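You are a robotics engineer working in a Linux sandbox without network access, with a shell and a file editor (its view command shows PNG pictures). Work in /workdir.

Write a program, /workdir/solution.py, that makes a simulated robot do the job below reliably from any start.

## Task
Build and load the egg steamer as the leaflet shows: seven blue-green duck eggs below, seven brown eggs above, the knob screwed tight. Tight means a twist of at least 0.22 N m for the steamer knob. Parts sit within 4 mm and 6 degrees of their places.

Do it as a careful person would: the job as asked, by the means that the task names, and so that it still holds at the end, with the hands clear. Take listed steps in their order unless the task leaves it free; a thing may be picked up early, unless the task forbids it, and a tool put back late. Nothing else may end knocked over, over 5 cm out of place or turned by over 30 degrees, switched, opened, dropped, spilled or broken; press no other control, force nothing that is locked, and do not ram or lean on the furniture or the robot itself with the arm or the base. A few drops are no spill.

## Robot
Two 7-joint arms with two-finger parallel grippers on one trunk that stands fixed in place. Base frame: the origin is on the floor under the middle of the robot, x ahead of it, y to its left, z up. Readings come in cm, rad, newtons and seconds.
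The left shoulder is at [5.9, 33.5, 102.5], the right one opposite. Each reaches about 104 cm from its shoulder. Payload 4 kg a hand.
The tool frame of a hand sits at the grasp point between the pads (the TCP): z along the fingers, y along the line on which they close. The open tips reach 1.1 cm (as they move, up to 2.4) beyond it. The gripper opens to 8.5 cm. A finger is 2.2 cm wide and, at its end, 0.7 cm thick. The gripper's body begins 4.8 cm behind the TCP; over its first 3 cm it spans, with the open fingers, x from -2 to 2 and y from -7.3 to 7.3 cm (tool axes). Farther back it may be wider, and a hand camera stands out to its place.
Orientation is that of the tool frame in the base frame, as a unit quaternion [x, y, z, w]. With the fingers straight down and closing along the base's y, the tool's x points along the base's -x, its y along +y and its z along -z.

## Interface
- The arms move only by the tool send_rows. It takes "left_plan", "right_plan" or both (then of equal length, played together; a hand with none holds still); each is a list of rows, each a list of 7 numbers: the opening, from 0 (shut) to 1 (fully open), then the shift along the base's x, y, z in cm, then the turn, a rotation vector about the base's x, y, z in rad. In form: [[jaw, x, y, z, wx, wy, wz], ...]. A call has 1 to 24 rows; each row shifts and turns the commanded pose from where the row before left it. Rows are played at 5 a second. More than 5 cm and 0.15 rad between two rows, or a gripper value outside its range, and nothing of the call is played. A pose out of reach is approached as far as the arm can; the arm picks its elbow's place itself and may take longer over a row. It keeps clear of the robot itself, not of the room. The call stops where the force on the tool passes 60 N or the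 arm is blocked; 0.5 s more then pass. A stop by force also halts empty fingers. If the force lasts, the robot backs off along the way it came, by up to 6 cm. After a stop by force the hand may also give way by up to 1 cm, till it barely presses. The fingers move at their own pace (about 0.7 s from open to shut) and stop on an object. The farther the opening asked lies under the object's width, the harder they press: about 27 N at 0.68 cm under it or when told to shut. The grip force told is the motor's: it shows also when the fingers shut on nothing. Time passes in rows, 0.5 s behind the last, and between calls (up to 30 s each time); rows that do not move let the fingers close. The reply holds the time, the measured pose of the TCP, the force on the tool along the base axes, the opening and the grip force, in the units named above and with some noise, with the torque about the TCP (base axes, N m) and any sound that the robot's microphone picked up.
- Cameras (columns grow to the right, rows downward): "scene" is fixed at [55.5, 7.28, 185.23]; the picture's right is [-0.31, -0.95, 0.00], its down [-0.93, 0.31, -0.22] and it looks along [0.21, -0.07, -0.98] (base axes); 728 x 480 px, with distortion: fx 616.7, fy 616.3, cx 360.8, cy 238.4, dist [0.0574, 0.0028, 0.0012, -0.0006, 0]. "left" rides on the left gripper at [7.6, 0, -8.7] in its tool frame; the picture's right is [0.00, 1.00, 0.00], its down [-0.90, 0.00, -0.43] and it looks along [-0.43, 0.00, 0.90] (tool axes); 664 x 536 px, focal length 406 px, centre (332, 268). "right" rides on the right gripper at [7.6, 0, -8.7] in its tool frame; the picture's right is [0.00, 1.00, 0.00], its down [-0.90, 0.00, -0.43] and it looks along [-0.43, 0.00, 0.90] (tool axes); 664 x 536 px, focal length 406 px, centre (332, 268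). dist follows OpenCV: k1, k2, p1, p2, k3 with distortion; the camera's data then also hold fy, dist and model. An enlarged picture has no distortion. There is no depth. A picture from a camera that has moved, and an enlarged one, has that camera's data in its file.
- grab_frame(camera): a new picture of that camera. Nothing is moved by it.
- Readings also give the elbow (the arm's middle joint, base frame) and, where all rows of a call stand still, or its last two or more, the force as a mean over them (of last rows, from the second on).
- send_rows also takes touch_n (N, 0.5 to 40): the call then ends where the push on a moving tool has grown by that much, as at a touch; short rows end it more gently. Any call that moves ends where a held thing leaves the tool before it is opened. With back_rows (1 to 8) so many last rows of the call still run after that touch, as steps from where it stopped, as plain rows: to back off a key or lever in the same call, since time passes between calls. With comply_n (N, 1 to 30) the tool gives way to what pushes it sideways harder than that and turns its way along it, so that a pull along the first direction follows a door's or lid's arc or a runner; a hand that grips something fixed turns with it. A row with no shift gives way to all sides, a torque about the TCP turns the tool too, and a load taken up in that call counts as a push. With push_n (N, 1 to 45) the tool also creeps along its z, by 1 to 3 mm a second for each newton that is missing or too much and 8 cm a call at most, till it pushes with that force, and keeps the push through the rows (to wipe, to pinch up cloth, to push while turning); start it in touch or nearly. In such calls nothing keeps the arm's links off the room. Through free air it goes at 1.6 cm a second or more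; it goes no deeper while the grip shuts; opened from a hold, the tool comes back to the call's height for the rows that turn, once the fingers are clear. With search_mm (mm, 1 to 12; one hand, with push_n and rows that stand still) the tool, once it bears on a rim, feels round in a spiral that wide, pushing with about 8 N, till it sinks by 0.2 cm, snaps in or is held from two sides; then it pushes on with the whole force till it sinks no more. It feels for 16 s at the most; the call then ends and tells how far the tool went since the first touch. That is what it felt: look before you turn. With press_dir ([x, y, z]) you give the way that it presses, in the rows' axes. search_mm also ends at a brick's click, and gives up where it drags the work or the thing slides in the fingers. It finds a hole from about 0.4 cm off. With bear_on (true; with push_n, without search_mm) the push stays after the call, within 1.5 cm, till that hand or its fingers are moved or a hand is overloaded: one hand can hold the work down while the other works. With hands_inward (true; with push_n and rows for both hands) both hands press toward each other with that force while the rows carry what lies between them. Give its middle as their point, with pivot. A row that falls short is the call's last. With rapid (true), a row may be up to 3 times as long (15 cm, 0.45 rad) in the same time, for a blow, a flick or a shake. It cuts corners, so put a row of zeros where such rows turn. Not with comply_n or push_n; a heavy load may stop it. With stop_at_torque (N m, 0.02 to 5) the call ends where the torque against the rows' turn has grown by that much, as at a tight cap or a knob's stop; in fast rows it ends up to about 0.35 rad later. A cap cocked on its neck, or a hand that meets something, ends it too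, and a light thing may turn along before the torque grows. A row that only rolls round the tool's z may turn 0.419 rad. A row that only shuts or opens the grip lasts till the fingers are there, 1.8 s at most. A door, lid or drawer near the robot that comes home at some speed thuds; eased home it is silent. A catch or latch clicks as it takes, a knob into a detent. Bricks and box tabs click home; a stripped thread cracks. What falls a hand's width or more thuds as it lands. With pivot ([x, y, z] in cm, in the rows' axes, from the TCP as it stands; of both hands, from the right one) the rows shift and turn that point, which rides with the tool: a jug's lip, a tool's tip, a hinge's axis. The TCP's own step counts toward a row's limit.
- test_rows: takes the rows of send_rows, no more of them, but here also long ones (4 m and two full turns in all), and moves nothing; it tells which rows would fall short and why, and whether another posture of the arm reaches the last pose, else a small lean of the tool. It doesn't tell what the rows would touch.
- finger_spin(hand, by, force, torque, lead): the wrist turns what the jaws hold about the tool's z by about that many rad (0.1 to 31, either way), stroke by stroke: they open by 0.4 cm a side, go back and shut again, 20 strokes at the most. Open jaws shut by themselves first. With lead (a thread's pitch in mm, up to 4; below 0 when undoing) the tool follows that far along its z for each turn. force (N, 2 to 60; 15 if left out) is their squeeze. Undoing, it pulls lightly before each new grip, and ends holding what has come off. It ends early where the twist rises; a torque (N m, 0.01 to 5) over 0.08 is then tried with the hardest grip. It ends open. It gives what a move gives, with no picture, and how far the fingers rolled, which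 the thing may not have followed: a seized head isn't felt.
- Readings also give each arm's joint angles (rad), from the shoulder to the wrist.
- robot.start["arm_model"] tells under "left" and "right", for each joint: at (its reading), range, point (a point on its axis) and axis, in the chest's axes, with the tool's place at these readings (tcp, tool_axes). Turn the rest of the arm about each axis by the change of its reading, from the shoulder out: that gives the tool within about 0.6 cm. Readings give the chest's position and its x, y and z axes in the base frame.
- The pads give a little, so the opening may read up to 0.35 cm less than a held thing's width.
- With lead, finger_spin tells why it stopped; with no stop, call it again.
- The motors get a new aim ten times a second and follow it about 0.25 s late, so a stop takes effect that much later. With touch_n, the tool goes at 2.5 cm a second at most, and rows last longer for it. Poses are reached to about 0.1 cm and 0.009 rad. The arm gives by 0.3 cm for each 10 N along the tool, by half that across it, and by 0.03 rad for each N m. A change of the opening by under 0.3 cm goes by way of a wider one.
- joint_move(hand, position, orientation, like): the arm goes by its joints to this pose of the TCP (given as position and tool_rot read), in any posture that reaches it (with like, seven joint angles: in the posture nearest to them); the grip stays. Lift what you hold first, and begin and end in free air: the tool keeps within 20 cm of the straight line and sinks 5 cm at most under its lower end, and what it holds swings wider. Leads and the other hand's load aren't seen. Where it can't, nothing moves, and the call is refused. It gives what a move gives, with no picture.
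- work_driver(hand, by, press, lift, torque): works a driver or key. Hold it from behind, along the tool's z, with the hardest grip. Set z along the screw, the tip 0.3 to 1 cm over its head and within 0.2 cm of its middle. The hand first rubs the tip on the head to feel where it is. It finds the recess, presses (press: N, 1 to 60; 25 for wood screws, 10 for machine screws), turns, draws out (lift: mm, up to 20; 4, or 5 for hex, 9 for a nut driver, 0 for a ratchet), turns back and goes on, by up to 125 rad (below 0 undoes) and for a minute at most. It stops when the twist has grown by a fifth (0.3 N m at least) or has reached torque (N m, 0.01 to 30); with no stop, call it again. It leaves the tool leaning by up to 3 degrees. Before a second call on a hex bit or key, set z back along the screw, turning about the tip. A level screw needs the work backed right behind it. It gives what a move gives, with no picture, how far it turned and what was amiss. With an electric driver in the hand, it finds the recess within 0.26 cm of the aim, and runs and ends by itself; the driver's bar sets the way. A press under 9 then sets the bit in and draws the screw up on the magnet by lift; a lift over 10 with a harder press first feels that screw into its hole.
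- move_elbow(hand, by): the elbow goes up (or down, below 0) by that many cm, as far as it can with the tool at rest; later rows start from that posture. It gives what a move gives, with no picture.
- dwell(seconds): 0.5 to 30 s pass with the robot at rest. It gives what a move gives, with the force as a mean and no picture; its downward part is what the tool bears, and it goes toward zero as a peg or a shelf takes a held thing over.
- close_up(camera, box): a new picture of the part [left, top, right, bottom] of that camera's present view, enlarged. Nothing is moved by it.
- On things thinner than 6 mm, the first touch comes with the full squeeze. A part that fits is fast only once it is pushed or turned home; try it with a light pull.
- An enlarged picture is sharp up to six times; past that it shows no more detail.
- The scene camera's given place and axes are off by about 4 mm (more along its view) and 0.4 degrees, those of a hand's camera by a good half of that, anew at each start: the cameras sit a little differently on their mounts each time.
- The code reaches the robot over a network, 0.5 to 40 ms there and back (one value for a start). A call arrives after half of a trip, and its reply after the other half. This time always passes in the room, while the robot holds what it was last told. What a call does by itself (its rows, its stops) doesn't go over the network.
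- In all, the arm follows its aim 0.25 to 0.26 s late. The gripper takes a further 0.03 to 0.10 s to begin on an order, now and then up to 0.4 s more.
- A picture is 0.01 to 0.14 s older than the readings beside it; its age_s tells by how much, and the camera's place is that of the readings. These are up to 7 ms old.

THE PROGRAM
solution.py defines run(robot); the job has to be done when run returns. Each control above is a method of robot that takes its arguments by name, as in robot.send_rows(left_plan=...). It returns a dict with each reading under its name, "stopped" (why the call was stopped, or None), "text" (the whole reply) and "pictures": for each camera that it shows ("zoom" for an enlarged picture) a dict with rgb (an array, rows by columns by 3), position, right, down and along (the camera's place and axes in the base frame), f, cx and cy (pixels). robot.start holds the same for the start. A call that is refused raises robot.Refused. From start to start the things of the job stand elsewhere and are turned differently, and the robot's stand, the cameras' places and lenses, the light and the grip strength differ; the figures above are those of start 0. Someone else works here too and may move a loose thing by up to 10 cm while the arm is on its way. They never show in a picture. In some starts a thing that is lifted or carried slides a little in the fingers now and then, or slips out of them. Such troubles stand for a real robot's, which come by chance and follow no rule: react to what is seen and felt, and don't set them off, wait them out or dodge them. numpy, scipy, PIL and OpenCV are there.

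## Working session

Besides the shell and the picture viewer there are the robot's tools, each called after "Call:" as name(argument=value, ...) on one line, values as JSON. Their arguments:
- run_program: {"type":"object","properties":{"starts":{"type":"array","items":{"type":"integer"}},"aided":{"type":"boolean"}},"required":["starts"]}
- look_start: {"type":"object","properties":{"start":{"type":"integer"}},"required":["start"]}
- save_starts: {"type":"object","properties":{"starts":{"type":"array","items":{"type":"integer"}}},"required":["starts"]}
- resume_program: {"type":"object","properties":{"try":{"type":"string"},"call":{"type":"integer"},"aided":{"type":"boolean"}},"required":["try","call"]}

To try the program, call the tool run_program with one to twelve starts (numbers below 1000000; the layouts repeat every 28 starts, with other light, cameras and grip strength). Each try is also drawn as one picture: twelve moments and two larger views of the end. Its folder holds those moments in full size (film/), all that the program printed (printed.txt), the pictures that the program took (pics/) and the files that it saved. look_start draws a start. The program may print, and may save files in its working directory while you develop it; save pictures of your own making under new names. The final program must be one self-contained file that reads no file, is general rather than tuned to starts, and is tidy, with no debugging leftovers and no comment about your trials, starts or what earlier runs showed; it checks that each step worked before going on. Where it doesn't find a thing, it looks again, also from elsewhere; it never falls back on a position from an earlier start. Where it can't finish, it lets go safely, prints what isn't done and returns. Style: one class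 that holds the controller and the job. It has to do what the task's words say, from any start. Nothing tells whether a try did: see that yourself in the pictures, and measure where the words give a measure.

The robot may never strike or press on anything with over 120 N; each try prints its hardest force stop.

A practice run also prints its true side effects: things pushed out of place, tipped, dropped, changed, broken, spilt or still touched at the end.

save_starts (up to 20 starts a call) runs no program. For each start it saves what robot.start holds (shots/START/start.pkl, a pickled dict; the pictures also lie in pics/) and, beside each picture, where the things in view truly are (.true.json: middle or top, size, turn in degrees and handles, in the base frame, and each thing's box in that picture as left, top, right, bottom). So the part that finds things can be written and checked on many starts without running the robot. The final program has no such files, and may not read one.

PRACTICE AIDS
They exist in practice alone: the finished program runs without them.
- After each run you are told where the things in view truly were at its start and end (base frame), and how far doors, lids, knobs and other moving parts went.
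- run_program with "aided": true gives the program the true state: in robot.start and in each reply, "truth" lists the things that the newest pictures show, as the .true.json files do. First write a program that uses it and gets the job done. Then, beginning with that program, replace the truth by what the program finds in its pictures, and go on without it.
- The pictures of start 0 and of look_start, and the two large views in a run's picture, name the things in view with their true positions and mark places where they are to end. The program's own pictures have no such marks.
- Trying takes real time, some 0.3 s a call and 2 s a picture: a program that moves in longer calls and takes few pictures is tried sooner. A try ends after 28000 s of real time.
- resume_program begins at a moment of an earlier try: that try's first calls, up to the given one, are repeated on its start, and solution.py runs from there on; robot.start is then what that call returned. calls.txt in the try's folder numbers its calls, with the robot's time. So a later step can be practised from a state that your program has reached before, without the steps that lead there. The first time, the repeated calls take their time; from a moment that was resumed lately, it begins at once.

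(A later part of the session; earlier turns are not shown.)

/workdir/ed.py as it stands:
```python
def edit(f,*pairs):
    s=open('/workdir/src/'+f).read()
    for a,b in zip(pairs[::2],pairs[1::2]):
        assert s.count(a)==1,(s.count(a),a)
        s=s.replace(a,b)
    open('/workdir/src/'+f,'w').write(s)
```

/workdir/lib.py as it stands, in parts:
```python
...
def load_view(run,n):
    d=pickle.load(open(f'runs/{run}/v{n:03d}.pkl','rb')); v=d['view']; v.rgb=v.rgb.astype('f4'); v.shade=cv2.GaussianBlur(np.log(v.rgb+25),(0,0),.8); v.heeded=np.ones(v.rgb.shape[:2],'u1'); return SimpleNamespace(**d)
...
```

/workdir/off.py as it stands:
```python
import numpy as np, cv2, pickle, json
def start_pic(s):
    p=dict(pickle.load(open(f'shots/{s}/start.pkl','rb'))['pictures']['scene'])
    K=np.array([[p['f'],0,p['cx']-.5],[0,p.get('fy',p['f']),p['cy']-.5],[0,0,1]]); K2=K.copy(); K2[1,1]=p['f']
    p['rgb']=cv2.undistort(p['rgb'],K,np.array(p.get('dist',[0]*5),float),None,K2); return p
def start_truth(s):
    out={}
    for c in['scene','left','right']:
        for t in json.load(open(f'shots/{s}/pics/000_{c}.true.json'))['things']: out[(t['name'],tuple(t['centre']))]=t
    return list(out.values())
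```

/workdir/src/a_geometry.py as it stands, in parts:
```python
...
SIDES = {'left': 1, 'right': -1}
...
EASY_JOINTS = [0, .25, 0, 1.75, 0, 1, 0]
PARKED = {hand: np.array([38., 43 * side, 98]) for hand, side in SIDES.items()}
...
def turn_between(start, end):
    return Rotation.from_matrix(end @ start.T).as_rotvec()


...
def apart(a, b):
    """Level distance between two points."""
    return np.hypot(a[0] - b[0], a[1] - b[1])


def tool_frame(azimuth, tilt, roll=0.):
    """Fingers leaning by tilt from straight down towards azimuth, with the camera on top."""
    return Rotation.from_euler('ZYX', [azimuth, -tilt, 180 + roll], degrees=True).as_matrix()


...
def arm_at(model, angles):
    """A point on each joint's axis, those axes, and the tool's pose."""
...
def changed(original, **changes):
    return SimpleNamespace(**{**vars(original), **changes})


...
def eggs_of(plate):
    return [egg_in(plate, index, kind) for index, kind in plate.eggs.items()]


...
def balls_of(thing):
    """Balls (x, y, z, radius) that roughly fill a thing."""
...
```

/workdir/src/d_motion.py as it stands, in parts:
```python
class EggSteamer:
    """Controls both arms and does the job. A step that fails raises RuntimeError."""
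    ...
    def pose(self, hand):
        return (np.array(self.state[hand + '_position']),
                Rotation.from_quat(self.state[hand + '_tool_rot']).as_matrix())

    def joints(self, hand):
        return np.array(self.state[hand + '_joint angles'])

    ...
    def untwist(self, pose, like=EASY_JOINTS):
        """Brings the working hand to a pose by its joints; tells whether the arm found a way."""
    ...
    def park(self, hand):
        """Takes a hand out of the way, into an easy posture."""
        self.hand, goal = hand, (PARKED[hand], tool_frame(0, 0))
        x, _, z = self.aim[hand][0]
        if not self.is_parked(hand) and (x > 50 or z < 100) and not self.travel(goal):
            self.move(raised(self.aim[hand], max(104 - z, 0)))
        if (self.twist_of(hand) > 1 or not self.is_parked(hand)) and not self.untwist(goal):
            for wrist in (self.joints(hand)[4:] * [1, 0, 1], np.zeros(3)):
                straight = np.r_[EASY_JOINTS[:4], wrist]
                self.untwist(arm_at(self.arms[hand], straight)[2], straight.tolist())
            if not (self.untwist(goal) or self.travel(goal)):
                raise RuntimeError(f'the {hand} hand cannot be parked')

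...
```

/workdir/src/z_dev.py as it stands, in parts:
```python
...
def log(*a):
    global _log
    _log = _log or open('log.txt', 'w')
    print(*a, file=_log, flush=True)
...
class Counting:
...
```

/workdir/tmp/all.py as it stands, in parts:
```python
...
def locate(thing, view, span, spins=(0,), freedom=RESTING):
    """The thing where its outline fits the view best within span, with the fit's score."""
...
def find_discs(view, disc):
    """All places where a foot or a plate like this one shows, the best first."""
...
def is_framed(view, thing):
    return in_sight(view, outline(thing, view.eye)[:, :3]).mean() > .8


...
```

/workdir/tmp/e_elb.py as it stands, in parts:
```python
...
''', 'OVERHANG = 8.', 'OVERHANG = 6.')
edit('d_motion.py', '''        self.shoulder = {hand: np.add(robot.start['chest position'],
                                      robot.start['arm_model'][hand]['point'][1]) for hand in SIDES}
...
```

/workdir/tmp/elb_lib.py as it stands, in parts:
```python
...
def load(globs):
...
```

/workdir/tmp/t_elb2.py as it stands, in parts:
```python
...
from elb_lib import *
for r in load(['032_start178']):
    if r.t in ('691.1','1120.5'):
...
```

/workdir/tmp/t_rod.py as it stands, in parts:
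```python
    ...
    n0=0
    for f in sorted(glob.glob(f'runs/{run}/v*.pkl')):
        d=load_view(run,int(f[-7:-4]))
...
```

```bash
cd /workdir && grep -v "^    T" runs/033_start178/log.txt | sed 's/ F\[.*g[0-9.]* q/ q/; s/{.hand.: .[a-z]*.}//; s/  */ /g' | cut -c1-170 | head -120
```

```text
 t=7.2 joint l n=0 [37.96 43. 97.99] [-0. -0. 0.] q[-0.3 0.1 0. 1.9 -0. 1.1 0.3] e[ 12. 35. 144.] 
 NO WAY right [ 38. -43. 98.] [ 0. -0. -0.]
 t=8.3 send_ r n=2 [ 51.8 -35.32 103.98] [180. -0. -0.] q[-0.7 0.7 -1.3 1.4 0.6 1.5 2.6] e[ 25. -51. 136.] 
 t=15.7 joint r n=0 [ 38.04 -42.97 98.01] [-0. 0. -0.] q[-0.3 0.1 0. 1.9 -0. 1.1 0.3] e[ 12. -35. 144.] 
TWIST left [ 1.7 -0.5 1.6 2. -2.6 -1.2 2.9]
 t=19.4 joint l n=0 [ 73.2 32.9 117.28] [-0. 65. 0.] q[ 0. 0.3 0. 1.7 -0. 0. 0. ] e[ 17. 33. 143.] 
 ok
 t=28.0 joint l n=0 [ 73.13 32.93 117.29] [-36. 61. 32.] q[-0. 0.2 -0. 1.8 0.1 0. 0.2] e[ 17. 34. 143.] 
 ok
 t=36.6 joint l n=0 [ 56.05 40.16 116.8 ] [-15. 44. 22.] q[ 0.8 -0.1 0.8 1.9 -2.6 -0.6 2.9] e[ 3. 37. 144.] 
 ok
 t=39.4 joint l n=0 [36.74 42.71 97.17] [-4. -1. 0.] q[ 1.7 -0.6 1.5 2. -2.5 -1.2 2.8] e[ 10. 54. 138.] 
 ok
UNTWIST
 t=44.4 joint l n=0 [ 73.11 32.95 117.27] [-35. 61. 32.] q[ 0. 0.2 0. 1.8 -2.5 0. 2.8] e[ 17. 33. 143.] 
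 t=52.8 joint l n=0 [ 73.12 32.88 117.28] [ 0. 65. -0.] q[ 0. 0.2 0. 1.8 -2.6 0. 2.6] e[ 17. 33. 143.] 
 t=53.8 move_ l n=0 [ 73.12 32.88 117.27] [ 0. 65. -0.] q[ 0. 0.2 0. 1.8 -2.6 0. 2.6] e[ 17. 33. 143.] {'hand': 'left', 'by': 25} ['left hand out of reach, approached as 
 t=55.4 send_ l n=5 [ 66.22 34.84 113.52] [-0. 53. 0.] q[-0.7 0.2 -0.7 1.8 -2.6 -0.3 2.7] e[ 13. 39. 144.] 
 t=56.2 move_ l n=0 [ 66.25 34.84 113.5 ] [ 0. 53. 0.] q[-0.7 0.2 -0.7 1.8 -2.6 -0.3 2.7] e[ 13. 39. 144.] {'hand': 'left', 'by': 25} ['left hand out of reach, approached
 t=57.8 send_ l n=5 [ 60.12 36.61 110.12] [ 0. 41. -0.] q[-1.1 0.3 -1.2 1.8 -2.6 -0.6 2.7] e[ 11. 44. 143.] 
 t=58.9 move_ l n=0 [ 60.12 36.62 110.11] [ 0. 41. -0.] q[-1. 0.2 -1.1 1.8 -2.7 -0.5 2.8] e[ 10. 42. 143.] {'hand': 'left', 'by': 25} ['left hand out of reach, approached
 t=60.5 send_ l n=5 [ 53.31 38.57 106.38] [ 0. 28. -0.] q[-1.3 0.4 -1.4 1.8 -2.6 -0.8 2.8] e[ 9. 47. 142.] 
 t=61.8 move_ l n=0 [ 53.23 38.6 106.4 ] [ 0. 28. -0.] q[-1.2 0.3 -1.2 1.8 -2.8 -0.8 3. ] e[ 9. 43. 144.] {'hand': 'left', 'by': 25} ['left hand out of reach, approached 
 NO WAY left [38. 43. 98.] [ 0. -0. -0.]
 t=62.6 send_ l n=1 [ 53.24 38.6 106.39] [ 0. 28. -0.] q[-1.2 0.3 -1.2 1.8 -2.8 -0.8 3. ] e[ 9. 43. 144.] 
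 t=72.3 joint l n=0 [38.01 43.02 98.01] [0. 0. 0.] q[-0.3 0.1 0. 1.9 -0. 1.1 0.3] e[ 12. 35. 144.] 
TWIST left [-1.3 0.4 -1.3 1.9 -2.7 -1.1 3. ]
 t=76.2 joint l n=0 [ 73.15 32.88 117.23] [-0. 65. -0.] q[-0. 0.3 -0. 1.7 0. 0. -0. ] e[ 16. 34. 143.] 
 ok
 t=85.1 joint l n=0 [ 73.15 32.92 117.28] [-36. 61. 33.] q[-0. 0.3 -0. 1.8 0.2 -0. 0.1] e[ 16. 34. 143.] 
 ok
 t=93.9 joint l n=0 [ 59.07 40.79 100.75] [-8. 30. 8.] q[-0.7 0.3 -0.7 1.8 -2.6 -0.6 2.9] e[ 16. 43. 142.] 
 ok
 t=96.2 joint l n=0 [39.84 43.82 98.35] [-1. 4. 1.] q[-1.3 0.4 -1.3 1.9 -2.7 -1.1 3. ] e[ 9. 50. 141.] 
 ok
UNTWIST
 t=100.3 joint l n=0 [ 73.16 32.94 117.32] [-37. 60. 33.] q[-0. 0.2 -0. 1.7 -2.5 -0. 2.8] e[ 16. 34. 143.] 
 t=109.0 joint l n=0 [ 73.14 32.9 117.33] [-0. 65. 0.] q[-0. 0.2 -0. 1.7 -2.6 -0. 2.6] e[ 17. 34. 143.] 
 t=110.0 move_ l n=0 [ 73.13 32.88 117.29] [-0. 65. 0.] q[-0. 0.2 -0. 1.7 -2.6 -0. 2.6] e[ 16. 34. 143.] {'hand': 'left', 'by': 25} ['left hand out of reach, approached a
 t=111.3 send_ l n=4 [ 69.58 33.93 115.27] [-0. 59. 0.] q[-0.4 0.2 -0.4 1.8 -2.5 -0.2 2.6] e[ 14. 37. 144.] 
 t=112.2 move_ l n=0 [ 69.58 33.93 115.28] [ 0. 59. 0.] q[-0.4 0.2 -0.4 1.8 -2.6 -0.2 2.6] e[ 14. 37. 144.] {'hand': 'left', 'by': 25} ['left hand out of reach, approache
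 t=113.7 send_ l n=5 [ 62.29 35.93 111.27] [-0. 46. 0.] q[-0.9 0.2 -1. 1.8 -2.6 -0.5 2.8] e[ 11. 41. 144.] 
 t=115.0 move_ l n=0 [ 62.31 35.97 111.31] [-0. 46. 0.] q[-0.8 0.2 -0.8 1.8 -2.8 -0.4 3. ] e[ 11. 39. 144.] {'hand': 'left', 'by': 25} ['left hand out of reach, approache
 t=116.8 send_ l n=6 [ 53.28 38.54 106.36] [-0. 28. 0.] q[-1.2 0.3 -1.3 1.8 -2.7 -0.8 2.9] e[ 9. 44. 143.] 
 t=117.9 move_ l n=0 [ 53.29 38.59 106.33] [-0. 28. 0.] q[-1.1 0.2 -1.2 1.8 -2.9 -0.7 3. ] e[ 9. 42. 144.] {'hand': 'left', 'by': 25} ['left hand out of reach, approached
 t=119.5 send_ l n=5 [ 46.78 40.42 102.78] [-0. 16. 0.] q[-1.3 0.4 -1.4 1.8 -2.7 -1. 2.9] e[ 9. 47. 142.] 
 t=120.5 move_ l n=0 [ 46.78 40.43 102.78] [-0. 16. 0.] q[-1.3 0.3 -1.3 1.8 -2.8 -0.9 3. ] e[ 9. 45. 143.] {'hand': 'left', 'by': 25} ['left hand out of reach, approached
 NO WAY left [38. 43. 98.] [ 0. -0. -0.]
 t=121.2 send_ l n=1 [ 46.78 40.43 102.77] [-0. 16. 0.] q[-1.3 0.3 -1.3 1.8 -2.8 -0.9 3. ] e[ 9. 45. 143.] 
 t=130.3 joint l n=0 [38.03 43. 97.99] [-0. 0. 0.] q[-0.3 0.1 -0. 1.9 0. 1.1 0.3] e[ 12. 35. 144.] 
TWIST left [ 0.5 0.3 0.4 1.9 2.6 -1.2 -2. ]
 t=134.1 joint l n=0 [ 73.13 32.82 117.24] [ 0. 65. 0.] q[ 0. 0.2 0. 1.7 -0. 0. 0. ] e[ 16. 34. 143.] 
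 ok
 t=141.9 joint l n=0 [ 73.13 32.93 117.27] [-58. 48. 51.] q[-0. 0.3 -0. 1.7 0.3 0. 0.3] e[ 16. 34. 143.] 
 ok
 t=149.3 joint l n=0 [ 58.67 20.92 101. ] [-51. 31. 10.] q[ 0.3 0.3 0.3 1.8 2.5 -0.6 -2. ] e[ 17. 30. 143.] 
 ok
 t=151.7 joint l n=0 [36.98 14.86 96.51] [-55. 11. -22.] q[ 0.5 0.3 0.4 1.9 2.6 -1.2 -2. ] e[ 17. 28. 142.] 
 ok
UNTWIST
 t=155.8 joint l n=0 [ 73.11 32.91 117.29] [-59. 49. 51.] q[ 0. 0.2 0. 1.7 2.4 -0. -1.8] e[ 17. 34. 143.] 
 t=163.7 joint l n=0 [ 73.14 32.8 117.31] [ 0. 65. -0.] q[ 0. 0.2 0. 1.7 2.1 -0. -2.1] e[ 16. 33. 143.] 
 t=164.6 move_ l n=0 [ 73.14 32.83 117.29] [ 0. 65. -0.] q[ 0. 0.2 0. 1.7 2.1 -0. -2.1] e[ 16. 33. 143.] {'hand': 'left', 'by': 25} ['left hand out of reach, approached a
 t=167.2 send_ l n=9 [ 53.27 38.61 106.39] [ 0. 29. -0.] q[ 0.7 0.1 0.9 1.9 2.9 -0.8 -2.7] e[ 10. 31. 144.] 
 t=168.1 move_ l n=0 [ 53.3 38.6 106.39] [ 0. 29. 0.] q[ 0.7 0.1 0.9 1.9 2.9 -0.8 -2.7] e[ 10. 31. 144.] {'hand': 'left', 'by': 25} ['left hand out of reach, approached a
 t=170.0 send_ l n=7 [40.41 42.32 99.29] [-0. 4. -0.] q[ 0.5 0.2 1. 1.9 3. -1.1 -2.6] e[ 13. 30. 144.] 
 t=171.1 send_ l n=3 [38.04 42.98 97.95] [-0. 0. 0.] q[ 0.5 0.2 1. 2. 3. -1.1 -2.6] e[ 14. 30. 144.] 
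 t=185.0 joint l n=0 [38.03 42.99 97.95] [-0. -0. 0.] q[-0.2 0.1 0.1 1.9 -0. 1.1 0.3] e[ 12. 35. 144.] 
TWIST left [ 1.1 0.6 -0.1 2. -1.5 -1.2 0. ]
 t=188.8 joint l n=0 [ 73.18 32.85 117.29] [ 0. 66. 0.] q[ 0. 0.2 0. 1.8 -0. 0. 0. ] e[ 16. 33. 143.] 
 ok
 t=193.7 joint l n=0 [ 73.1 32.91 117.28] [ 88. 4. -65.] q[-0. 0.2 -0. 1.8 -0.8 -0. -0.7] e[ 16. 34. 143.] 
 ok
 t=196.4 joint l n=0 [ 65.96 13.36 103.44] [ 81. 24. -54.] q[ 0.6 0.4 -0. 1.9 -1.5 -0.6 -0. ] e[ 21. 25. 141.] 
 ok
 t=198.9 joint l n=0 [ 50.38 -0.07 100.24] [ 71. 52. -58.] q[ 1.1 0.6 -0.1 2. -1.5 -1.2 -0. ] e[ 17. 12. 137.] 
 ok
UNTWIST
 t=203.1 joint l n=0 [ 73.12 32.88 117.36] [ 88. 4. -65.] q[-0. 0.2 -0. 1.8 -1.4 -0. -0.1] e[ 17. 34. 143.] 
 t=207.9 joint l n=0 [ 73.16 32.86 117.33] [ 0. 66. 0.] q[ 0. 0.2 0. 1.8 -0.6 -0. 0.6] e[ 16. 33. 143.] 
 t=211.2 send_ l n=13 [37.89 42.9 97.96] [-0. 0. -0.] q[ 0.2 0.1 0.5 2. -0.1 1.1 0.4] e[ 13. 33. 144.] 
TWIST right [-1.7 -0.5 -1.6 2. 2.6 -1.2 -2.9]
 t=215.0 joint r n=0 [ 73.12 -32.81 117.26] [ 0. 65. -0.] q[-0. 0.2 -0. 1.7 0. 0. -0. ] e[ 17. -34. 143.] 
 ok
 t=223.6 joint r n=0 [ 73.15 -32.95 117.26] [-36. 60. 33.] q[-0. 0.3 -0. 1.8 -0.1 -0. -0.2] e[ 16. -34. 143.] 
 ok
 t=232.2 joint r n=0 [ 54.4 -24.83 116.48] [-14. 44. 22.] q[-0.9 -0.1 -0.8 1.9 2.6 -0.6 -2.9] e[ 2. -29. 144.] 
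 ok
too low [ 34.64 -20.83 95.95]
UNTWIST
 t=235.0 joint r n=0 [ 73.13 -32.95 117.25] [-36. 60. 32.] q[ 0. 0.2 0. 1.7 2.5 -0. -2.8] e[ 16. -33. 143.] 
 t=243.6 joint r n=0 [ 73.15 -32.83 117.24] [ 0. 65. -0.] q[ 0. 0.2 0. 1.7 2.6 -0. -2.6] e[ 16. -33. 143.] 
 t=244.6 move_ r n=0 [ 73.15 -32.82 117.23] [ 0. 65. -0.] q[ 0. 0.2 0. 1.7 2.6 -0. -2.6] e[ 16. -33. 143.] {'hand': 'right', 'by': 25} ['right hand out of reach, approach
 t=246.4 send_ r n=6 [ 64.33 -35.36 112.51] [ 0. 49. 0.] q[ 0.5 0.1 0.6 1.8 2.7 -0.4 -2.7] e[ 12. -31. 144.] 
 t=247.2 move_ r n=0 [ 64.36 -35.35 112.5 ] [ 0. 49. 0.] q[ 0.5 0.1 0.6 1.8 2.7 -0.4 -2.7] e[ 12. -31. 144.] {'hand': 'right', 'by': 25} ['right hand out of reach, approa
 t=249.2 send_ r n=7 [ 50.99 -39.36 105.2 ] [ 0. 24. -0.] q[ 0.5 0.1 0.7 1.9 2.9 -0.8 -2.8] e[ 10. -32. 145.] 
 t=250.0 move_ r n=0 [ 51.02 -39.33 105.19] [ 0. 24. -0.] q[ 0.5 0.1 0.7 1.9 2.9 -0.8 -2.8] e[ 10. -31. 144.] {'hand': 'right', 'by': 25} ['right hand out of reach, appro
 t=251.7 send_ r n=6 [ 40.34 -42.34 99.32] [ 0. 4. -0.] q[ 0.4 0.1 0.8 1.9 3. -1. -2.7] e[ 12. -31. 144.] 
 t=252.9 send_ r n=3 [ 37.99 -43.02 98.07] [ 0. 0. -0.] q[ 0.4 0.2 0.8 2. 3. -1.1 -2.7] e[ 13. -31. 144.] 
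 t=267.4 joint r n=0 [ 38.03 -43.03 97.99] [-0. -0. -0.] q[-0.2 0.1 0.1 1.9 -0. 1.1 0.3] e[ 12. -35. 144.] 
TWIST right [ 1.3 0.4 1.3 1.9 2.7 -1.1 -3. ]
 t=271.2 joint r n=0 [ 73.14 -32.84 117.27] [ 0. 65. -0.] q[ 0. 0.2 0. 1.7 -0.1 0. 0.1] e[ 16. -33. 143.] 
 ok
 t=280.1 joint r n=0 [ 73.13 -32.91 117.31] [-36. 60. 33.] q[-0. 0.3 -0. 1.8 -0.2 -0. -0.1] e[ 16. -34. 143.] 
 ok
 t=289.1 joint r n=0 [ 60.44 -24.64 100.25] [-8. 30. 8.] q[ 0.7 0.3 0.7 1.8 2.6 -0.6 -2.9] e[ 18. -25. 142.] 
 ok
 t=291.4 joint r n=0 [ 41.97 -20.45 97.36] [-1. 4. 1.] q[ 1.3 0.4 1.3 1.9 2.7 -1.1 -3. ] e[ 11. -16. 141.] 
 ok
UNTWIST
 t=295.4 joint r n=0 [ 73.12 -32.88 117.32] [-37. 60. 33.] q[-0. 0.2 -0. 1.7 2.4 0. -2.7] e[ 16. -34. 143.] 
 t=304.2 joint r n=0 [ 73.12 -32.84 117.34] [ 0. 65. -0.] q[ 0. 0.2 0. 1.7 2.5 -0. -2.5] e[ 16. -33. 143.] 
 t=305.3 move_ r n=0 [ 73.14 -32.82 117.27] [ 0. 65. -0.] q[ 0. 0.2 0. 1.7 2.5 -0. -2.5] e[ 16. -33. 143.] {'hand': 'right', 'by': 25} ['right hand out of reach, approach
 t=307.2 send_ r n=7 [ 60.08 -36.67 110.11] [-0. 41. 0.] q[ 0.5 0.1 0.7 1.8 2.8 -0.5 -2.7] e[ 11. -31. 144.] 
 t=308.1 move_ r n=0 [ 60.11 -36.64 110.08] [ 0. 41. 0.] q[ 0.5 0.1 0.7 1.8 2.8 -0.5 -2.7] e[ 11. -31. 144.] {'hand': 'right', 'by': 25} ['right hand out of reach, approa
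 t=310.0 send_ r n=7 [ 46.7 -40.53 102.74] [-0. 16. 0.] q[ 0.5 0.1 0.8 1.9 3. -0.9 -2.8] e[ 10. -32. 144.] 
 t=310.9 move_ r n=0 [ 46.74 -40.5 102.74] [-0. 16. 0.] q[ 0.5 0.1 0.8 1.9 3. -0.9 -2.8] e[ 10. -31. 144.] {'hand': 'right', 'by': 25} ['right hand out of reach, approach
 t=312.4 send_ r n=5 [ 38.51 -42.83 98.21] [-0. 1. 0.] q[ 0.4 0.2 0.8 2. 3. -1.1 -2.7] e[ 13. -31. 144.] 
 t=313.3 send_ r n=2 [ 37.97 -43.05 97.95] [0. 0. 0.] q[ 0.4 0.2 0.8 2. 3. -1.1 -2.7] e[ 13. -31. 144.] 
 t=324.3 joint r n=0 [ 37.98 -43.03 97.99] [ 0. -0. 0.] q[-0.3 0.1 0. 1.9 -0. 1.1 0.3] e[ 11. -35. 144.] 
```

```bash
cd /workdir && cat > tmp/e.py <<'E'
from ed import edit
edit('d_motion.py', '''            for wrist in (self.joints(hand)[4:] * [1, 0, 1], np.zeros(3)):
                straight = np.r_[EASY_JOINTS[:4], wrist]
                self.untwist(arm_at(self.arms[hand], straight)[2], straight.tolist())
''', '''            halfway = [*EASY_JOINTS[:4], *(self.joints(hand)[4:] * [1, .3, 1]).tolist()]
            self.untwist(arm_at(self.arms[hand], halfway)[2], halfway)
''')
E
./py tmp/e.py
cat > tmp/x_twist.py <<'E'

def run(robot):
    job = EggSteamer(Counting(robot))
    for hand in SIDES:
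        job.park(hand)
    for hand, side in SIDES.items():
        job.hand = hand
        for target in ([1.7, -.5, 1.6, 2, -2.6, -1.2, 2.9], [-1.3, .4, -1.3, 1.9, -2.7, -1.1, 3.], [.5, .3, .4, 1.9, 2.6, -1.2, -2.], [1.1, .6, -.1, 2.0, -1.5, -1.2, 0], [-1.7, -.5, -1.6, 2, 2.6, -1.2, -2.9]):
            target = np.array(target)
            log('TWIST', hand, target)
            s0 = np.r_[EASY_JOINTS[:4], 0, .3, 0]; s1 = np.r_[EASY_JOINTS[:4], target[4:] * [1, 0, 1]]
            for q in (s0, (s1 + target) / 2, target):
                p = arm_at(job.arms[hand], q)[2]
                if p[0][2] < 95: log('too low', p[0]); break
                job.untwist(p, q.tolist()) or log('   refused')
            log('UNTWIST')
            halfway = [*EASY_JOINTS[:4], *(job.joints(hand)[4:] * [1, .3, 1]).tolist()]
            job.untwist(arm_at(job.arms[hand], halfway)[2], halfway) or log('   refused')
            job.untwist((PARKED[hand], tool_frame(0, 0))) or log('   refused')
            job.park(hand)
E
./mk tmp/x_twist.py
```

```text
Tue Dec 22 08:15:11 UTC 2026
```

Call:
run_program(starts=[178], aided=true)

```text
start 178: the program ran to its end; ended at 275 s after 56 calls; force stops 0; side effects: none; picture: runs/034_start178/film.png
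truly, at the start (base frame, cm): steamer foot middle [79.8, -5.6, 83.1], turned -94.0 degrees; short spacer middle [65.4, 4.0, 75.1], turned 50.0 degrees; duck egg middle [55.6, 34.8, 77.8], turned 10.0 degrees; duck egg middle [55.8, 28.6, 77.8], turned -8.0 degrees; duck egg middle [55.9, 22.4, 77.8], turned 10.0 degrees; duck egg middle [56.0, 16.2, 77.8], turned 25.0 degrees; duck egg middle [61.3, 31.8, 77.9], turned 8.0 degrees; duck egg middle [61.4, 25.6, 77.8], turned -179.0 degrees; duck egg middle [61.5, 19.4, 77.9], turned -5.0 degrees; egg plate middle [79.5, 28.8, 75.0], turned -79.0 degrees; long spacer middle [54.5, 9.9, 76.7], turned -17.0 degrees; hen egg middle [62.5, -23.7, 77.4], turned 82.0 degrees; hen egg middle [61.7, -29.8, 77.5], turned -51.0 degrees; hen egg middle [60.9, -36.0, 77.5], turned 35.0 degrees; hen egg middle [60.0, -42.1, 77.4], turned -154.0 degrees; hen egg middle [67.7, -27.5, 77.5], turned 12.0 degrees
truly, at the end (base frame, cm): steamer foot middle [79.8, -5.6, 83.1], turned -94.0 degrees; short spacer middle [65.4, 4.0, 75.1], turned 50.0 degrees; duck egg middle [55.6, 34.8, 77.8], turned 10.0 degrees; duck egg middle [55.8, 28.6, 77.8], turned -8.0 degrees; duck egg middle [55.9, 22.4, 77.8], turned 10.0 degrees; duck egg middle [56.0, 16.2, 77.8], turned 25.0 degrees; duck egg middle [61.3, 31.8, 77.9], turned 8.0 degrees; duck egg middle [61.4, 25.6, 77.8], turned -179.0 degrees; duck egg middle [61.5, 19.4, 77.9], turned -5.0 degrees; egg plate middle [79.5, 28.8, 75.0], turned -79.0 degrees; long spacer middle [54.5, 9.9, 76.7], turned -17.0 degrees; hen egg middle [62.5, -23.7, 77.4], turned 82.0 degrees; hen egg middle [61.7, -29.8, 77.5], turned -51.0 degrees; hen egg middle [60.9, -36.0, 77.5], turned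 35.0 degrees; hen egg middle [60.0, -42.1, 77.4], turned -154.0 degrees; hen egg middle [67.7, -27.5, 77.5], turned 12.0 degrees
```

```bash
cd /workdir && grep -v "^    T" runs/034_start178/log.txt | sed 's/ F\[.*g[0-9.]* q/ q/; s/{.hand.: .[a-z]*.}//; s/  */ /g' | grep -B1 -A4 "UNTWIST" | grep -v "^TWIST\|^--" | cut -c1-130 | head -70
```

```text
 t=30.6 joint l n=0 [36.79 42.73 97.16] [-4. -1. -0.] q[ 1.7 -0.6 1.5 2. -2.5 -1.2 2.8] e[ 10. 54. 138.] 
UNTWIST
 t=35.7 joint l n=0 [ 67.37 39.22 109.66] [-19. 43. 26.] q[-0. 0.3 -0. 1.8 -2.5 -0.4 2.8] e[ 16. 34. 143.] 
 t=43.6 joint l n=0 [38.01 43. 97.94] [0. 0. 0.] q[-0.2 0.1 0.1 1.9 -0. 1.1 0.3] e[ 11. 35. 144.] 
 t=46.5 joint l n=0 [ 68.02 32.85 109.53] [ 0. 48. -0.] q[ 0. 0.2 0. 1.8 -0. 0.3 0. ] e[ 16. 34. 143.] 
 t=58.0 joint l n=0 [39.85 43.8 98.32] [-1. 4. 0.] q[-1.3 0.4 -1.3 1.9 -2.7 -1.1 3. ] e[ 9. 50. 141.] 
UNTWIST
 t=61.8 joint l n=0 [ 67.87 37.53 109.84] [-21. 44. 24.] q[-0.1 0.3 -0.2 1.7 -2.6 -0.4 2.9] e[ 17. 35. 143.] 
 t=69.8 joint l n=0 [37.99 43.03 98. ] [ 0. -0. 0.] q[-0.2 0.1 0.1 1.9 -0. 1.1 0.3] e[ 12. 35. 144.] 
 t=72.7 joint l n=0 [ 68.11 32.8 109.5 ] [-0. 48. 0.] q[ 0. 0.3 0. 1.7 -0. 0.3 0. ] e[ 16. 33. 143.] 
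 t=83.2 joint l n=0 [37. 14.86 96.5 ] [-54. 11. -22.] q[ 0.5 0.3 0.4 1.9 2.6 -1.2 -2. ] e[ 17. 28. 143.] 
UNTWIST
 t=86.3 joint l n=0 [ 67.54 27.43 109.63] [-51. 42. 27.] q[ 0.1 0.2 0.1 1.7 2.5 -0.4 -2. ] e[ 16. 33. 143.] 
 t=96.6 joint l n=0 [38.01 43.03 97.99] [0. 0. 0.] q[-0.3 0.1 0. 1.9 0. 1.1 0.3] e[ 12. 35. 144.] 
 t=99.5 joint l n=0 [ 68.08 32.85 109.53] [ 0. 48. 0.] q[ 0. 0.3 0. 1.7 0. 0.3 -0. ] e[ 16. 33. 143.] 
 t=107.0 joint l n=0 [ 50.4 -0.09 100.28] [ 71. 52. -58.] q[ 1.1 0.6 -0.1 2. -1.5 -1.2 -0. ] e[ 17. 12. 137.] 
UNTWIST
 t=110.6 joint l n=0 [ 71.66 43.82 118.94] [108. 12. -68.] q[ 0. 0.2 0. 1.7 -1.5 -0.4 -0. ] e[ 16. 33. 143.] 
 t=115.7 joint l n=0 [37.99 42.99 98.01] [0. 0. 0.] q[-0.2 0.1 0.1 1.9 -0. 1.1 0.3] e[ 12. 35. 144.] 
 t=118.7 joint l n=0 [ 68.11 32.87 109.5 ] [ 0. 48. 0.] q[ 0. 0.3 0. 1.7 -0. 0.3 0. ] e[ 16. 33. 143.] 
 t=130.5 joint l n=0 [34.67 20.85 95.92] [ 5. -1. -0.] q[-1.7 -0.6 -1.5 2. 2.6 -1.2 -2.8] e[ 8. 10. 138.] 
UNTWIST
 t=135.6 joint l n=0 [ 67.34 26.66 109.61] [ 20. 43. -26.] q[ 0. 0.2 0.1 1.8 2.5 -0.4 -2.8] e[ 16. 33. 143.] 
 t=146.9 joint l n=0 [38.03 43.06 98.04] [-0. 0. 0.] q[-0.3 0.1 0. 1.9 -0. 1.1 0.3] e[ 12. 35. 144.] 
 t=149.8 joint r n=0 [ 68.12 -32.83 109.55] [ 0. 48. -0.] q[-0. 0.3 -0. 1.8 0. 0.3 -0. ] e[ 16. -34. 143.] 
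 t=161.7 joint r n=0 [ 36.73 -42.67 97.18] [ 4. -1. -0.] q[ 1.7 -0.6 1.5 2. -2.5 -1.2 2.8] e[ 10. -54. 139.] 
UNTWIST
 t=166.8 joint r n=0 [ 67.37 -39.22 109.65] [ 19. 43. -26.] q[ 0. 0.3 0. 1.8 -2.5 -0.4 2.8] e[ 17. -34. 143.] 
 t=174.7 joint r n=0 [ 38.02 -42.98 98. ] [-0. 0. -0.] q[-0.3 0.1 0.1 1.9 -0. 1.1 0.3] e[ 12. -35. 144.] 
 t=177.6 joint r n=0 [ 68.09 -32.79 109.53] [ 0. 48. -0.] q[ 0. 0.3 0. 1.7 0. 0.3 -0. ] e[ 16. -34. 143.] 
 t=189.1 joint r n=0 [ 39.77 -43.77 98.33] [ 1. 4. -1.] q[-1.3 0.4 -1.3 1.9 -2.7 -1.1 3. ] e[ 9. -49. 141.] 
UNTWIST
 t=192.9 joint r n=0 [ 67.92 -37.47 109.79] [ 22. 44. -25.] q[-0.1 0.3 -0.1 1.7 -2.6 -0.4 2.9] e[ 17. -34. 143.] 
 t=200.9 joint r n=0 [ 38.04 -43. 98. ] [0. 0. 0.] q[-0.2 0.1 0.1 1.9 -0. 1.1 0.3] e[ 12. -35. 144.] 
 t=203.9 joint r n=0 [ 68.12 -32.84 109.49] [-0. 48. 0.] q[ 0. 0.3 0. 1.7 -0. 0.3 0. ] e[ 17. -34. 143.] 
 t=214.4 joint r n=0 [ 36.93 -14.82 96.5 ] [55. 11. 22.] q[ 0.5 0.3 0.4 1.9 2.6 -1.2 -2. ] e[ 17. -28. 142.] 
UNTWIST
 t=217.5 joint r n=0 [ 67.48 -27.38 109.64] [ 51. 42. -27.] q[ 0.1 0.2 0.1 1.8 2.6 -0.4 -2. ] e[ 16. -33. 143.] 
 t=227.0 joint r n=0 [ 37.99 -42.98 98.03] [ 0. 0. -0.] q[-0.3 0.1 -0. 1.9 0. 1.1 0.3] e[ 12. -35. 144.] 
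 t=229.9 joint r n=0 [ 68.06 -32.79 109.47] [ 0. 48. -0.] q[-0. 0.3 -0. 1.7 0. 0.3 -0. ] e[ 16. -34. 143.] 
 t=237.4 joint r n=0 [ 50.34 0.08 100.25] [-71. 52. 58.] q[ 1.1 0.6 -0.1 2. -1.5 -1.2 -0. ] e[ 17. -12. 137.] 
UNTWIST
 t=240.9 joint r n=0 [ 71.64 -43.87 118.91] [-108. 12. 68.] q[ 0. 0.2 0. 1.8 -1.5 -0.4 -0. ] e[ 16. -33. 143.] 
 t=245.9 joint r n=0 [ 38.02 -43. 97.98] [0. 0. 0.] q[-0.2 0.1 0.1 1.9 -0. 1.1 0.3] e[ 11. -35. 144.] 
 t=248.8 joint r n=0 [ 68.14 -32.83 109.49] [ 0. 48. -0.] q[ 0. 0.3 0. 1.7 -0. 0.3 0. ] e[ 17. -33. 143.] 
 t=260.6 joint r n=0 [ 34.6 -20.83 95.93] [-5. -1. 0.] q[-1.7 -0.6 -1.5 2. 2.5 -1.2 -2.8] e[ 8. -10. 138.] 
UNTWIST
 t=265.8 joint r n=0 [ 67.32 -26.65 109.59] [-20. 43. 26.] q[ 0. 0.2 0. 1.8 2.5 -0.4 -2.8] e[ 17. -33. 143.] 
 t=275.4 joint r n=0 [ 38.01 -42.96 98.04] [ 0. -0. -0.] q[-0.3 0.1 -0. 1.9 0. 1.1 0.3] e[ 11. -35. 144.] 
```

```bash
cd /workdir && cat > tmp/t_st.py <<'E'
from lib import *
import sys
from multiprocessing import Pool
def job(a):
    run,n=a
    d=load_view(run,n)
    disc=[p for p in d.stack if p.kind in('foot','plate')][-1]
    v=d.view
    r=find_discs(v,disc); r=[f for f in r if apart(f.middle,disc.middle)<14]
    s0=(r[0].score,apart(r[0].middle,disc.middle),is_framed(v,r[0])) if r else (0,0,0)
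    balls=[balls_of(e)-[0,0,0,.25] for e in eggs_of(disc)]+[balls_of(p)-[0,0,0,.25] for p in d.stack if p.kind not in('foot','plate')]
    vb=changed(v,blockers=np.vstack([v.blockers,*balls]))
    f=locate(disc,vb,1.5,range(-24,25,6))
    g=locate(disc,v,1.5,range(-24,25,6))
    return f'{run} {n} parts {len(d.stack)} eggs {len(disc.eggs)} hand y {d.pose[0][1]:.0f} | discs {s0[0]:.2f} d {s0[1]:.1f} framed {s0[2]} | plain {g.score:.2f} d {apart(g.middle,disc.middle):.1f} | blocked {f.score:.2f} d {apart(f.middle,disc.middle):.1f} turn {np.degrees(turn_between(disc.frame,f.frame))[2]:.1f}'
L=[]
for run in ['032_start175','032_start177','032_start178','032_start181']:
    for f in sorted(glob.glob(f'runs/{run}/v*.pkl')):
        d=pickle.load(open(f,'rb'))
        if abs(d['pose'][0][2]-120)<1 and any(p.kind=='plate' for p in d['stack']): L.append((run,int(f[-7:-4])))
print(len(L))
with Pool(8) as p:
    for l in p.map(job,L): print(l)
E
nproc; time ./py tmp/t_st.py
```

```text
2
90
032_start175 70 parts 4 eggs 0 hand y 20 | discs 0.91 d 0.1 framed True | plain 0.91 d 0.1 | blocked 0.92 d 0.1 turn -0.1
032_start175 71 parts 4 eggs 0 hand y -20 | discs 0.92 d 0.1 framed True | plain 0.92 d 0.1 | blocked 0.93 d 0.1 turn 0.0
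032_start175 81 parts 4 eggs 1 hand y 20 | discs 0.82 d 0.1 framed True | plain 0.82 d 0.1 | blocked 0.82 d 0.1 turn -0.0
032_start175 82 parts 4 eggs 1 hand y -20 | discs 0.81 d 0.2 framed True | plain 0.81 d 0.2 | blocked 0.84 d 0.2 turn 1.0
032_start175 104 parts 4 eggs 6 hand y 20 | discs 0.63 d 0.2 framed True | plain 0.63 d 0.2 | blocked 0.78 d 0.2 turn -0.4
032_start175 105 parts 4 eggs 6 hand y -20 | discs 0.69 d 0.1 framed True | plain 0.69 d 0.1 | blocked 0.79 d 0.1 turn 0.0
032_start175 115 parts 4 eggs 7 hand y 20 | discs 0.62 d 0.1 framed True | plain 0.62 d 0.1 | blocked 0.73 d 0.1 turn -0.0
032_start175 116 parts 4 eggs 7 hand y -20 | discs 0.71 d 0.1 framed True | plain 0.71 d 0.1 | blocked 0.81 d 0.1 turn 0.4
032_start175 124 parts 4 eggs 7 hand y -20 | discs 0.72 d 0.0 framed True | plain 0.71 d 0.0 | blocked 0.81 d 0.0 turn 0.0
032_start175 125 parts 4 eggs 7 hand y 20 | discs 0.64 d 0.1 framed True | plain 0.64 d 0.1 | blocked 0.75 d 0.1 turn -0.4
032_start175 135 parts 5 eggs 7 hand y 20 | discs 0.63 d 0.2 framed True | plain 0.63 d 0.2 | blocked 0.74 d 0.2 turn -0.5
032_start175 136 parts 5 eggs 7 hand y -20 | discs 0.69 d 0.1 framed True | plain 0.70 d 0.1 | blocked 0.78 d 0.1 turn 0.1
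032_start175 142 parts 5 eggs 7 hand y -20 | discs 0.70 d 0.0 framed True | plain 0.70 d 0.0 | blocked 0.80 d 0.0 turn 0.1
032_start175 143 parts 5 eggs 7 hand y 20 | discs 0.26 d 0.9 framed True | plain 0.62 d 0.1 | blocked 0.73 d 0.1 turn -0.6
032_start175 152 parts 6 eggs 0 hand y -20 | discs 0.79 d 0.1 framed True | plain 0.79 d 0.1 | blocked 0.81 d 0.1 turn -17.1
032_start175 153 parts 6 eggs 0 hand y 20 | discs 0.84 d 0.1 framed True | plain 0.84 d 0.1 | blocked 0.85 d 0.1 turn -17.2
032_start175 164 parts 6 eggs 2 hand y -20 | discs 0.84 d 0.1 framed True | plain 0.84 d 0.1 | blocked 0.84 d 0.1 turn -0.2
032_start175 165 parts 6 eggs 2 hand y 20 | discs 0.85 d 0.1 framed True | plain 0.85 d 0.1 | blocked 0.86 d 0.1 turn -0.6
032_start175 179 parts 6 eggs 5 hand y -20 | discs 0.73 d 0.1 framed True | plain 0.73 d 0.1 | blocked 0.80 d 0.1 turn 0.2
032_start175 180 parts 6 eggs 5 hand y 20 | discs 0.73 d 0.1 framed True | plain 0.73 d 0.1 | blocked 0.80 d 0.1 turn -0.1
032_start175 193 parts 6 eggs 7 hand y -20 | discs 0.76 d 0.2 framed True | plain 0.76 d 0.2 | blocked 0.83 d 0.2 turn -0.3
032_start175 194 parts 6 eggs 7 hand y 20 | discs 0.75 d 0.2 framed True | plain 0.75 d 0.2 | blocked 0.82 d 0.2 turn -0.7
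032_start175 202 parts 7 eggs 7 hand y 20 | discs 0.75 d 0.2 framed True | plain 0.75 d 0.2 | blocked 0.83 d 0.2 turn -0.3
032_start175 203 parts 7 eggs 7 hand y -20 | discs 0.76 d 0.2 framed True | plain 0.76 d 0.2 | blocked 0.82 d 0.2 turn -0.0
032_start175 207 parts 7 eggs 7 hand y 20 | discs 0.75 d 0.1 framed True | plain 0.75 d 0.1 | blocked 0.84 d 0.1 turn -0.4
032_start175 208 parts 7 eggs 7 hand y -20 | discs 0.77 d 0.0 framed True | plain 0.77 d 0.0 | blocked 0.83 d 0.0 turn -0.0
032_start177 52 parts 4 eggs 6 hand y 20 | discs 0.22 d 8.1 framed True | plain 0.60 d 0.1 | blocked 0.77 d 0.1 turn -1.2
032_start177 53 parts 4 eggs 6 hand y -20 | discs 0.17 d 2.7 framed True | plain 0.64 d 0.1 | blocked 0.75 d 0.1 turn -1.0
032_start177 66 parts 4 eggs 4 hand y -20 | discs 0.20 d 3.1 framed True | plain 0.59 d 0.1 | blocked 0.70 d 0.1 turn -0.3
032_start177 67 parts 4 eggs 4 hand y 20 | discs 0.27 d 6.6 framed True | plain 0.46 d 0.3 | blocked 0.57 d 0.3 turn -1.1
032_start177 80 parts 4 eggs 4 hand y -20 | discs 0.17 d 3.1 framed True | plain 0.58 d 0.1 | blocked 0.70 d 0.1 turn -0.4
032_start177 81 parts 4 eggs 4 hand y 20 | discs 0.26 d 6.7 framed True | plain 0.45 d 0.3 | blocked 0.58 d 0.3 turn -0.9
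032_start177 94 parts 4 eggs 4 hand y -20 | discs 0.17 d 3.1 framed True | plain 0.59 d 0.1 | blocked 0.70 d 0.1 turn -0.2
032_start177 95 parts 4 eggs 4 hand y 20 | discs 0.26 d 6.6 framed True | plain 0.44 d 0.2 | blocked 0.54 d 0.2 turn -0.8
032_start178 33 parts 4 eggs 0 hand y 20 | discs 0.92 d 0.1 framed True | plain 0.92 d 0.1 | blocked 0.93 d 0.1 turn 7.5
032_start178 34 parts 4 eggs 0 hand y -20 | discs 0.94 d 0.3 framed True | plain 0.94 d 0.3 | blocked 0.95 d 0.3 turn 7.7
032_start178 44 parts 4 eggs 1 hand y 20 | discs 0.83 d 0.2 framed True | plain 0.83 d 0.2 | blocked 0.83 d 0.2 turn -1.0
032_start178 45 parts 4 eggs 1 hand y -20 | discs 0.81 d 0.2 framed True | plain 0.81 d 0.2 | blocked 0.84 d 0.2 turn -0.4
032_start178 56 parts 4 eggs 2 hand y 20 | discs 0.86 d 0.2 framed True | plain 0.86 d 0.2 | blocked 0.90 d 0.2 turn -0.4
032_start178 57 parts 4 eggs 2 hand y -20 | discs 0.86 d 0.1 framed True | plain 0.86 d 0.1 | blocked 0.88 d 0.1 turn -0.2
032_start178 70 parts 4 eggs 4 hand y 20 | discs 0.55 d 0.1 framed True | plain 0.67 d 0.2 | blocked 0.79 d 0.2 turn -1.8
032_start178 71 parts 4 eggs 4 hand y -20 | discs 0.70 d 0.1 framed True | plain 0.70 d 0.1 | blocked 0.76 d 0.1 turn -1.3
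032_start178 82 parts 4 eggs 5 hand y 20 | discs 0.32 d 0.5 framed True | plain 0.68 d 0.1 | blocked 0.81 d 0.1 turn -1.1
032_start178 83 parts 4 eggs 5 hand y -20 | discs 0.72 d 0.1 framed True | plain 0.73 d 0.1 | blocked 0.83 d 0.1 turn -0.7
032_start178 97 parts 4 eggs 7 hand y -20 | discs 0.70 d 0.0 framed True | plain 0.70 d 0.0 | blocked 0.80 d 0.0 turn 0.5
032_start178 98 parts 4 eggs 7 hand y 20 | discs 0.63 d 0.1 framed True | plain 0.63 d 0.1 | blocked 0.74 d 0.2 turn 0.0
032_start178 108 parts 5 eggs 7 hand y -20 | discs 0.69 d 0.2 framed True | plain 0.68 d 0.2 | blocked 0.80 d 0.2 turn 0.1
032_start178 109 parts 5 eggs 7 hand y 20 | discs 0.63 d 0.4 framed True | plain 0.63 d 0.3 | blocked 0.76 d 0.3 turn -0.5
032_start178 115 parts 5 eggs 7 hand y -20 | discs 0.66 d 0.0 framed True | plain 0.67 d 0.0 | blocked 0.78 d 0.0 turn -0.1
032_start178 116 parts 5 eggs 7 hand y 20 | discs 0.63 d 0.2 framed True | plain 0.64 d 0.2 | blocked 0.76 d 0.2 turn -0.5
032_start178 136 parts 6 eggs 4 hand y -20 | discs 0.74 d 0.0 framed True | plain 0.74 d 0.0 | blocked 0.82 d 0.0 turn 0.1
032_start178 137 parts 6 eggs 4 hand y 20 | discs 0.70 d 0.2 framed True | plain 0.71 d 0.2 | blocked 0.73 d 0.2 turn -0.5
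032_start178 148 parts 6 eggs 6 hand y -20 | discs 0.72 d 0.1 framed True | plain 0.72 d 0.1 | blocked 0.82 d 0.1 turn -0.3
032_start178 149 parts 6 eggs 6 hand y 20 | discs 0.66 d 0.3 framed True | plain 0.66 d 0.3 | blocked 0.76 d 0.3 turn -0.8
032_start178 158 parts 6 eggs 7 hand y -20 | discs 0.75 d 0.1 framed True | plain 0.75 d 0.1 | blocked 0.81 d 0.1 turn -0.0
032_start178 159 parts 6 eggs 7 hand y 20 | discs 0.73 d 0.2 framed True | plain 0.73 d 0.2 | blocked 0.82 d 0.2 turn -0.2
032_start178 165 parts 6 eggs 7 hand y 20 | discs 0.73 d 0.2 framed True | plain 0.73 d 0.2 | blocked 0.82 d 0.2 turn -0.2
032_start178 166 parts 6 eggs 7 hand y -20 | discs 0.76 d 0.0 framed True | plain 0.76 d 0.0 | blocked 0.82 d 0.0 turn 0.0
032_start178 175 parts 7 eggs 7 hand y 20 | discs 0.73 d 0.2 framed True | plain 0.73 d 0.2 | blocked 0.83 d 0.2 turn -0.2
032_start178 176 parts 7 eggs 7 hand y -20 | discs 0.74 d 0.1 framed True | plain 0.74 d 0.1 | blocked 0.80 d 0.1 turn 0.0
032_start178 182 parts 8 eggs 7 hand y 21 | discs 0.67 d 0.2 framed True | plain 0.67 d 0.2 | blocked 0.81 d 0.2 turn -0.2
032_start178 183 parts 8 eggs 7 hand y -20 | discs 0.72 d 0.0 framed True | plain 0.72 d 0.0 | blocked 0.82 d 0.0 turn 0.0
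032_start181 33 parts 4 eggs 0 hand y 20 | discs 0.92 d 0.1 framed True | plain 0.92 d 0.1 | blocked 0.93 d 0.1 turn -0.0
032_start181 34 parts 4 eggs 0 hand y -20 | discs 0.92 d 0.1 framed True | plain 0.92 d 0.1 | blocked 0.93 d 0.1 turn 0.1
032_start181 44 parts 4 eggs 1 hand y 20 | discs 0.85 d 0.1 framed True | plain 0.85 d 0.1 | blocked 0.85 d 0.1 turn -0.9
032_start181 45 parts 4 eggs 1 hand y -20 | discs 0.82 d 0.2 framed True | plain 0.82 d 0.2 | blocked 0.83 d 0.2 turn -0.2
032_start181 55 parts 4 eggs 2 hand y 20 | discs 0.85 d 0.1 framed True | plain 0.85 d 0.1 | blocked 0.87 d 0.1 turn -0.1
032_start181 56 parts 4 eggs 2 hand y -20 | discs 0.87 d 0.1 framed True | plain 0.87 d 0.1 | blocked 0.88 d 0.1 turn -0.0
032_start181 69 parts 4 eggs 4 hand y 20 | discs 0.24 d 2.9 framed True | plain 0.72 d 0.1 | blocked 0.82 d 0.1 turn 0.8
032_start181 70 parts 4 eggs 4 hand y -20 | discs 0.78 d 0.1 framed True | plain 0.78 d 0.1 | blocked 0.84 d 0.1 turn 1.2
032_start181 83 parts 4 eggs 6 hand y 20 | discs 0.67 d 0.1 framed True | plain 0.66 d 0.1 | blocked 0.79 d 0.1 turn -1.8
032_start181 84 parts 4 eggs 6 hand y -20 | discs 0.67 d 0.1 framed True | plain 0.67 d 0.1 | blocked 0.78 d 0.1 turn -1.1
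032_start181 95 parts 4 eggs 7 hand y 20 | discs 0.67 d 0.1 framed True | plain 0.67 d 0.1 | blocked 0.79 d 0.1 turn -0.6
032_start181 96 parts 4 eggs 7 hand y -20 | discs 0.70 d 0.0 framed True | plain 0.70 d 0.0 | blocked 0.82 d 0.0 turn -0.2
032_start181 109 parts 6 eggs 0 hand y -20 | discs 0.82 d 0.1 framed True | plain 0.82 d 0.1 | blocked 0.82 d 0.1 turn 0.0
032_start181 110 parts 6 eggs 0 hand y 20 | discs 0.84 d 0.1 framed True | plain 0.84 d 0.1 | blocked 0.84 d 0.1 turn -0.2
032_start181 121 parts 6 eggs 2 hand y -20 | discs 0.83 d 0.1 framed True | plain 0.83 d 0.1 | blocked 0.83 d 0.1 turn 0.5
032_start181 122 parts 6 eggs 2 hand y 20 | discs 0.84 d 0.1 framed True | plain 0.84 d 0.1 | blocked 0.85 d 0.1 turn 0.2
032_start181 130 parts 6 eggs 3 hand y -20 | discs 0.77 d 0.1 framed True | plain 0.77 d 0.1 | blocked 0.81 d 0.1 turn 0.2
032_start181 131 parts 6 eggs 3 hand y 20 | discs 0.81 d 0.1 framed True | plain 0.81 d 0.1 | blocked 0.81 d 0.1 turn -0.1
032_start181 143 parts 6 eggs 5 hand y -20 | discs 0.70 d 0.1 framed True | plain 0.70 d 0.1 | blocked 0.81 d 0.1 turn 1.8
032_start181 144 parts 6 eggs 5 hand y 20 | discs 0.73 d 0.1 framed True | plain 0.73 d 0.1 | blocked 0.79 d 0.1 turn 1.4
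032_start181 152 parts 6 eggs 6 hand y -20 | discs 0.70 d 0.0 framed True | plain 0.70 d 0.0 | blocked 0.79 d 0.0 turn 0.6
032_start181 153 parts 6 eggs 6 hand y 20 | discs 0.67 d 0.2 framed True | plain 0.66 d 0.2 | blocked 0.76 d 0.2 turn -0.1
032_start181 163 parts 6 eggs 7 hand y 20 | discs 0.75 d 0.1 framed True | plain 0.75 d 0.1 | blocked 0.83 d 0.1 turn -0.6
032_start181 164 parts 6 eggs 7 hand y -20 | discs 0.74 d 0.1 framed True | plain 0.74 d 0.1 | blocked 0.83 d 0.1 turn -0.3
032_start181 169 parts 6 eggs 7 hand y -20 | discs 0.74 d 0.1 framed True | plain 0.74 d 0.1 | blocked 0.83 d 0.1 turn 0.3
032_start181 170 parts 6 eggs 7 hand y 20 | discs 0.75 d 0.0 framed True | plain 0.75 d 0.0 | blocked 0.83 d 0.0 turn 0.0
032_start181 175 parts 6 eggs 7 hand y 20 | discs 0.75 d 0.0 framed True | plain 0.75 d 0.0 | blocked 0.84 d 0.0 turn -0.0
032_start181 176 parts 6 eggs 7 hand y -20 | discs 0.74 d 0.1 framed True | plain 0.74 d 0.1 | blocked 0.83 d 0.1 turn 0.3
real	2m31.895s
user	4m51.276s
sys	0m6.579s
```

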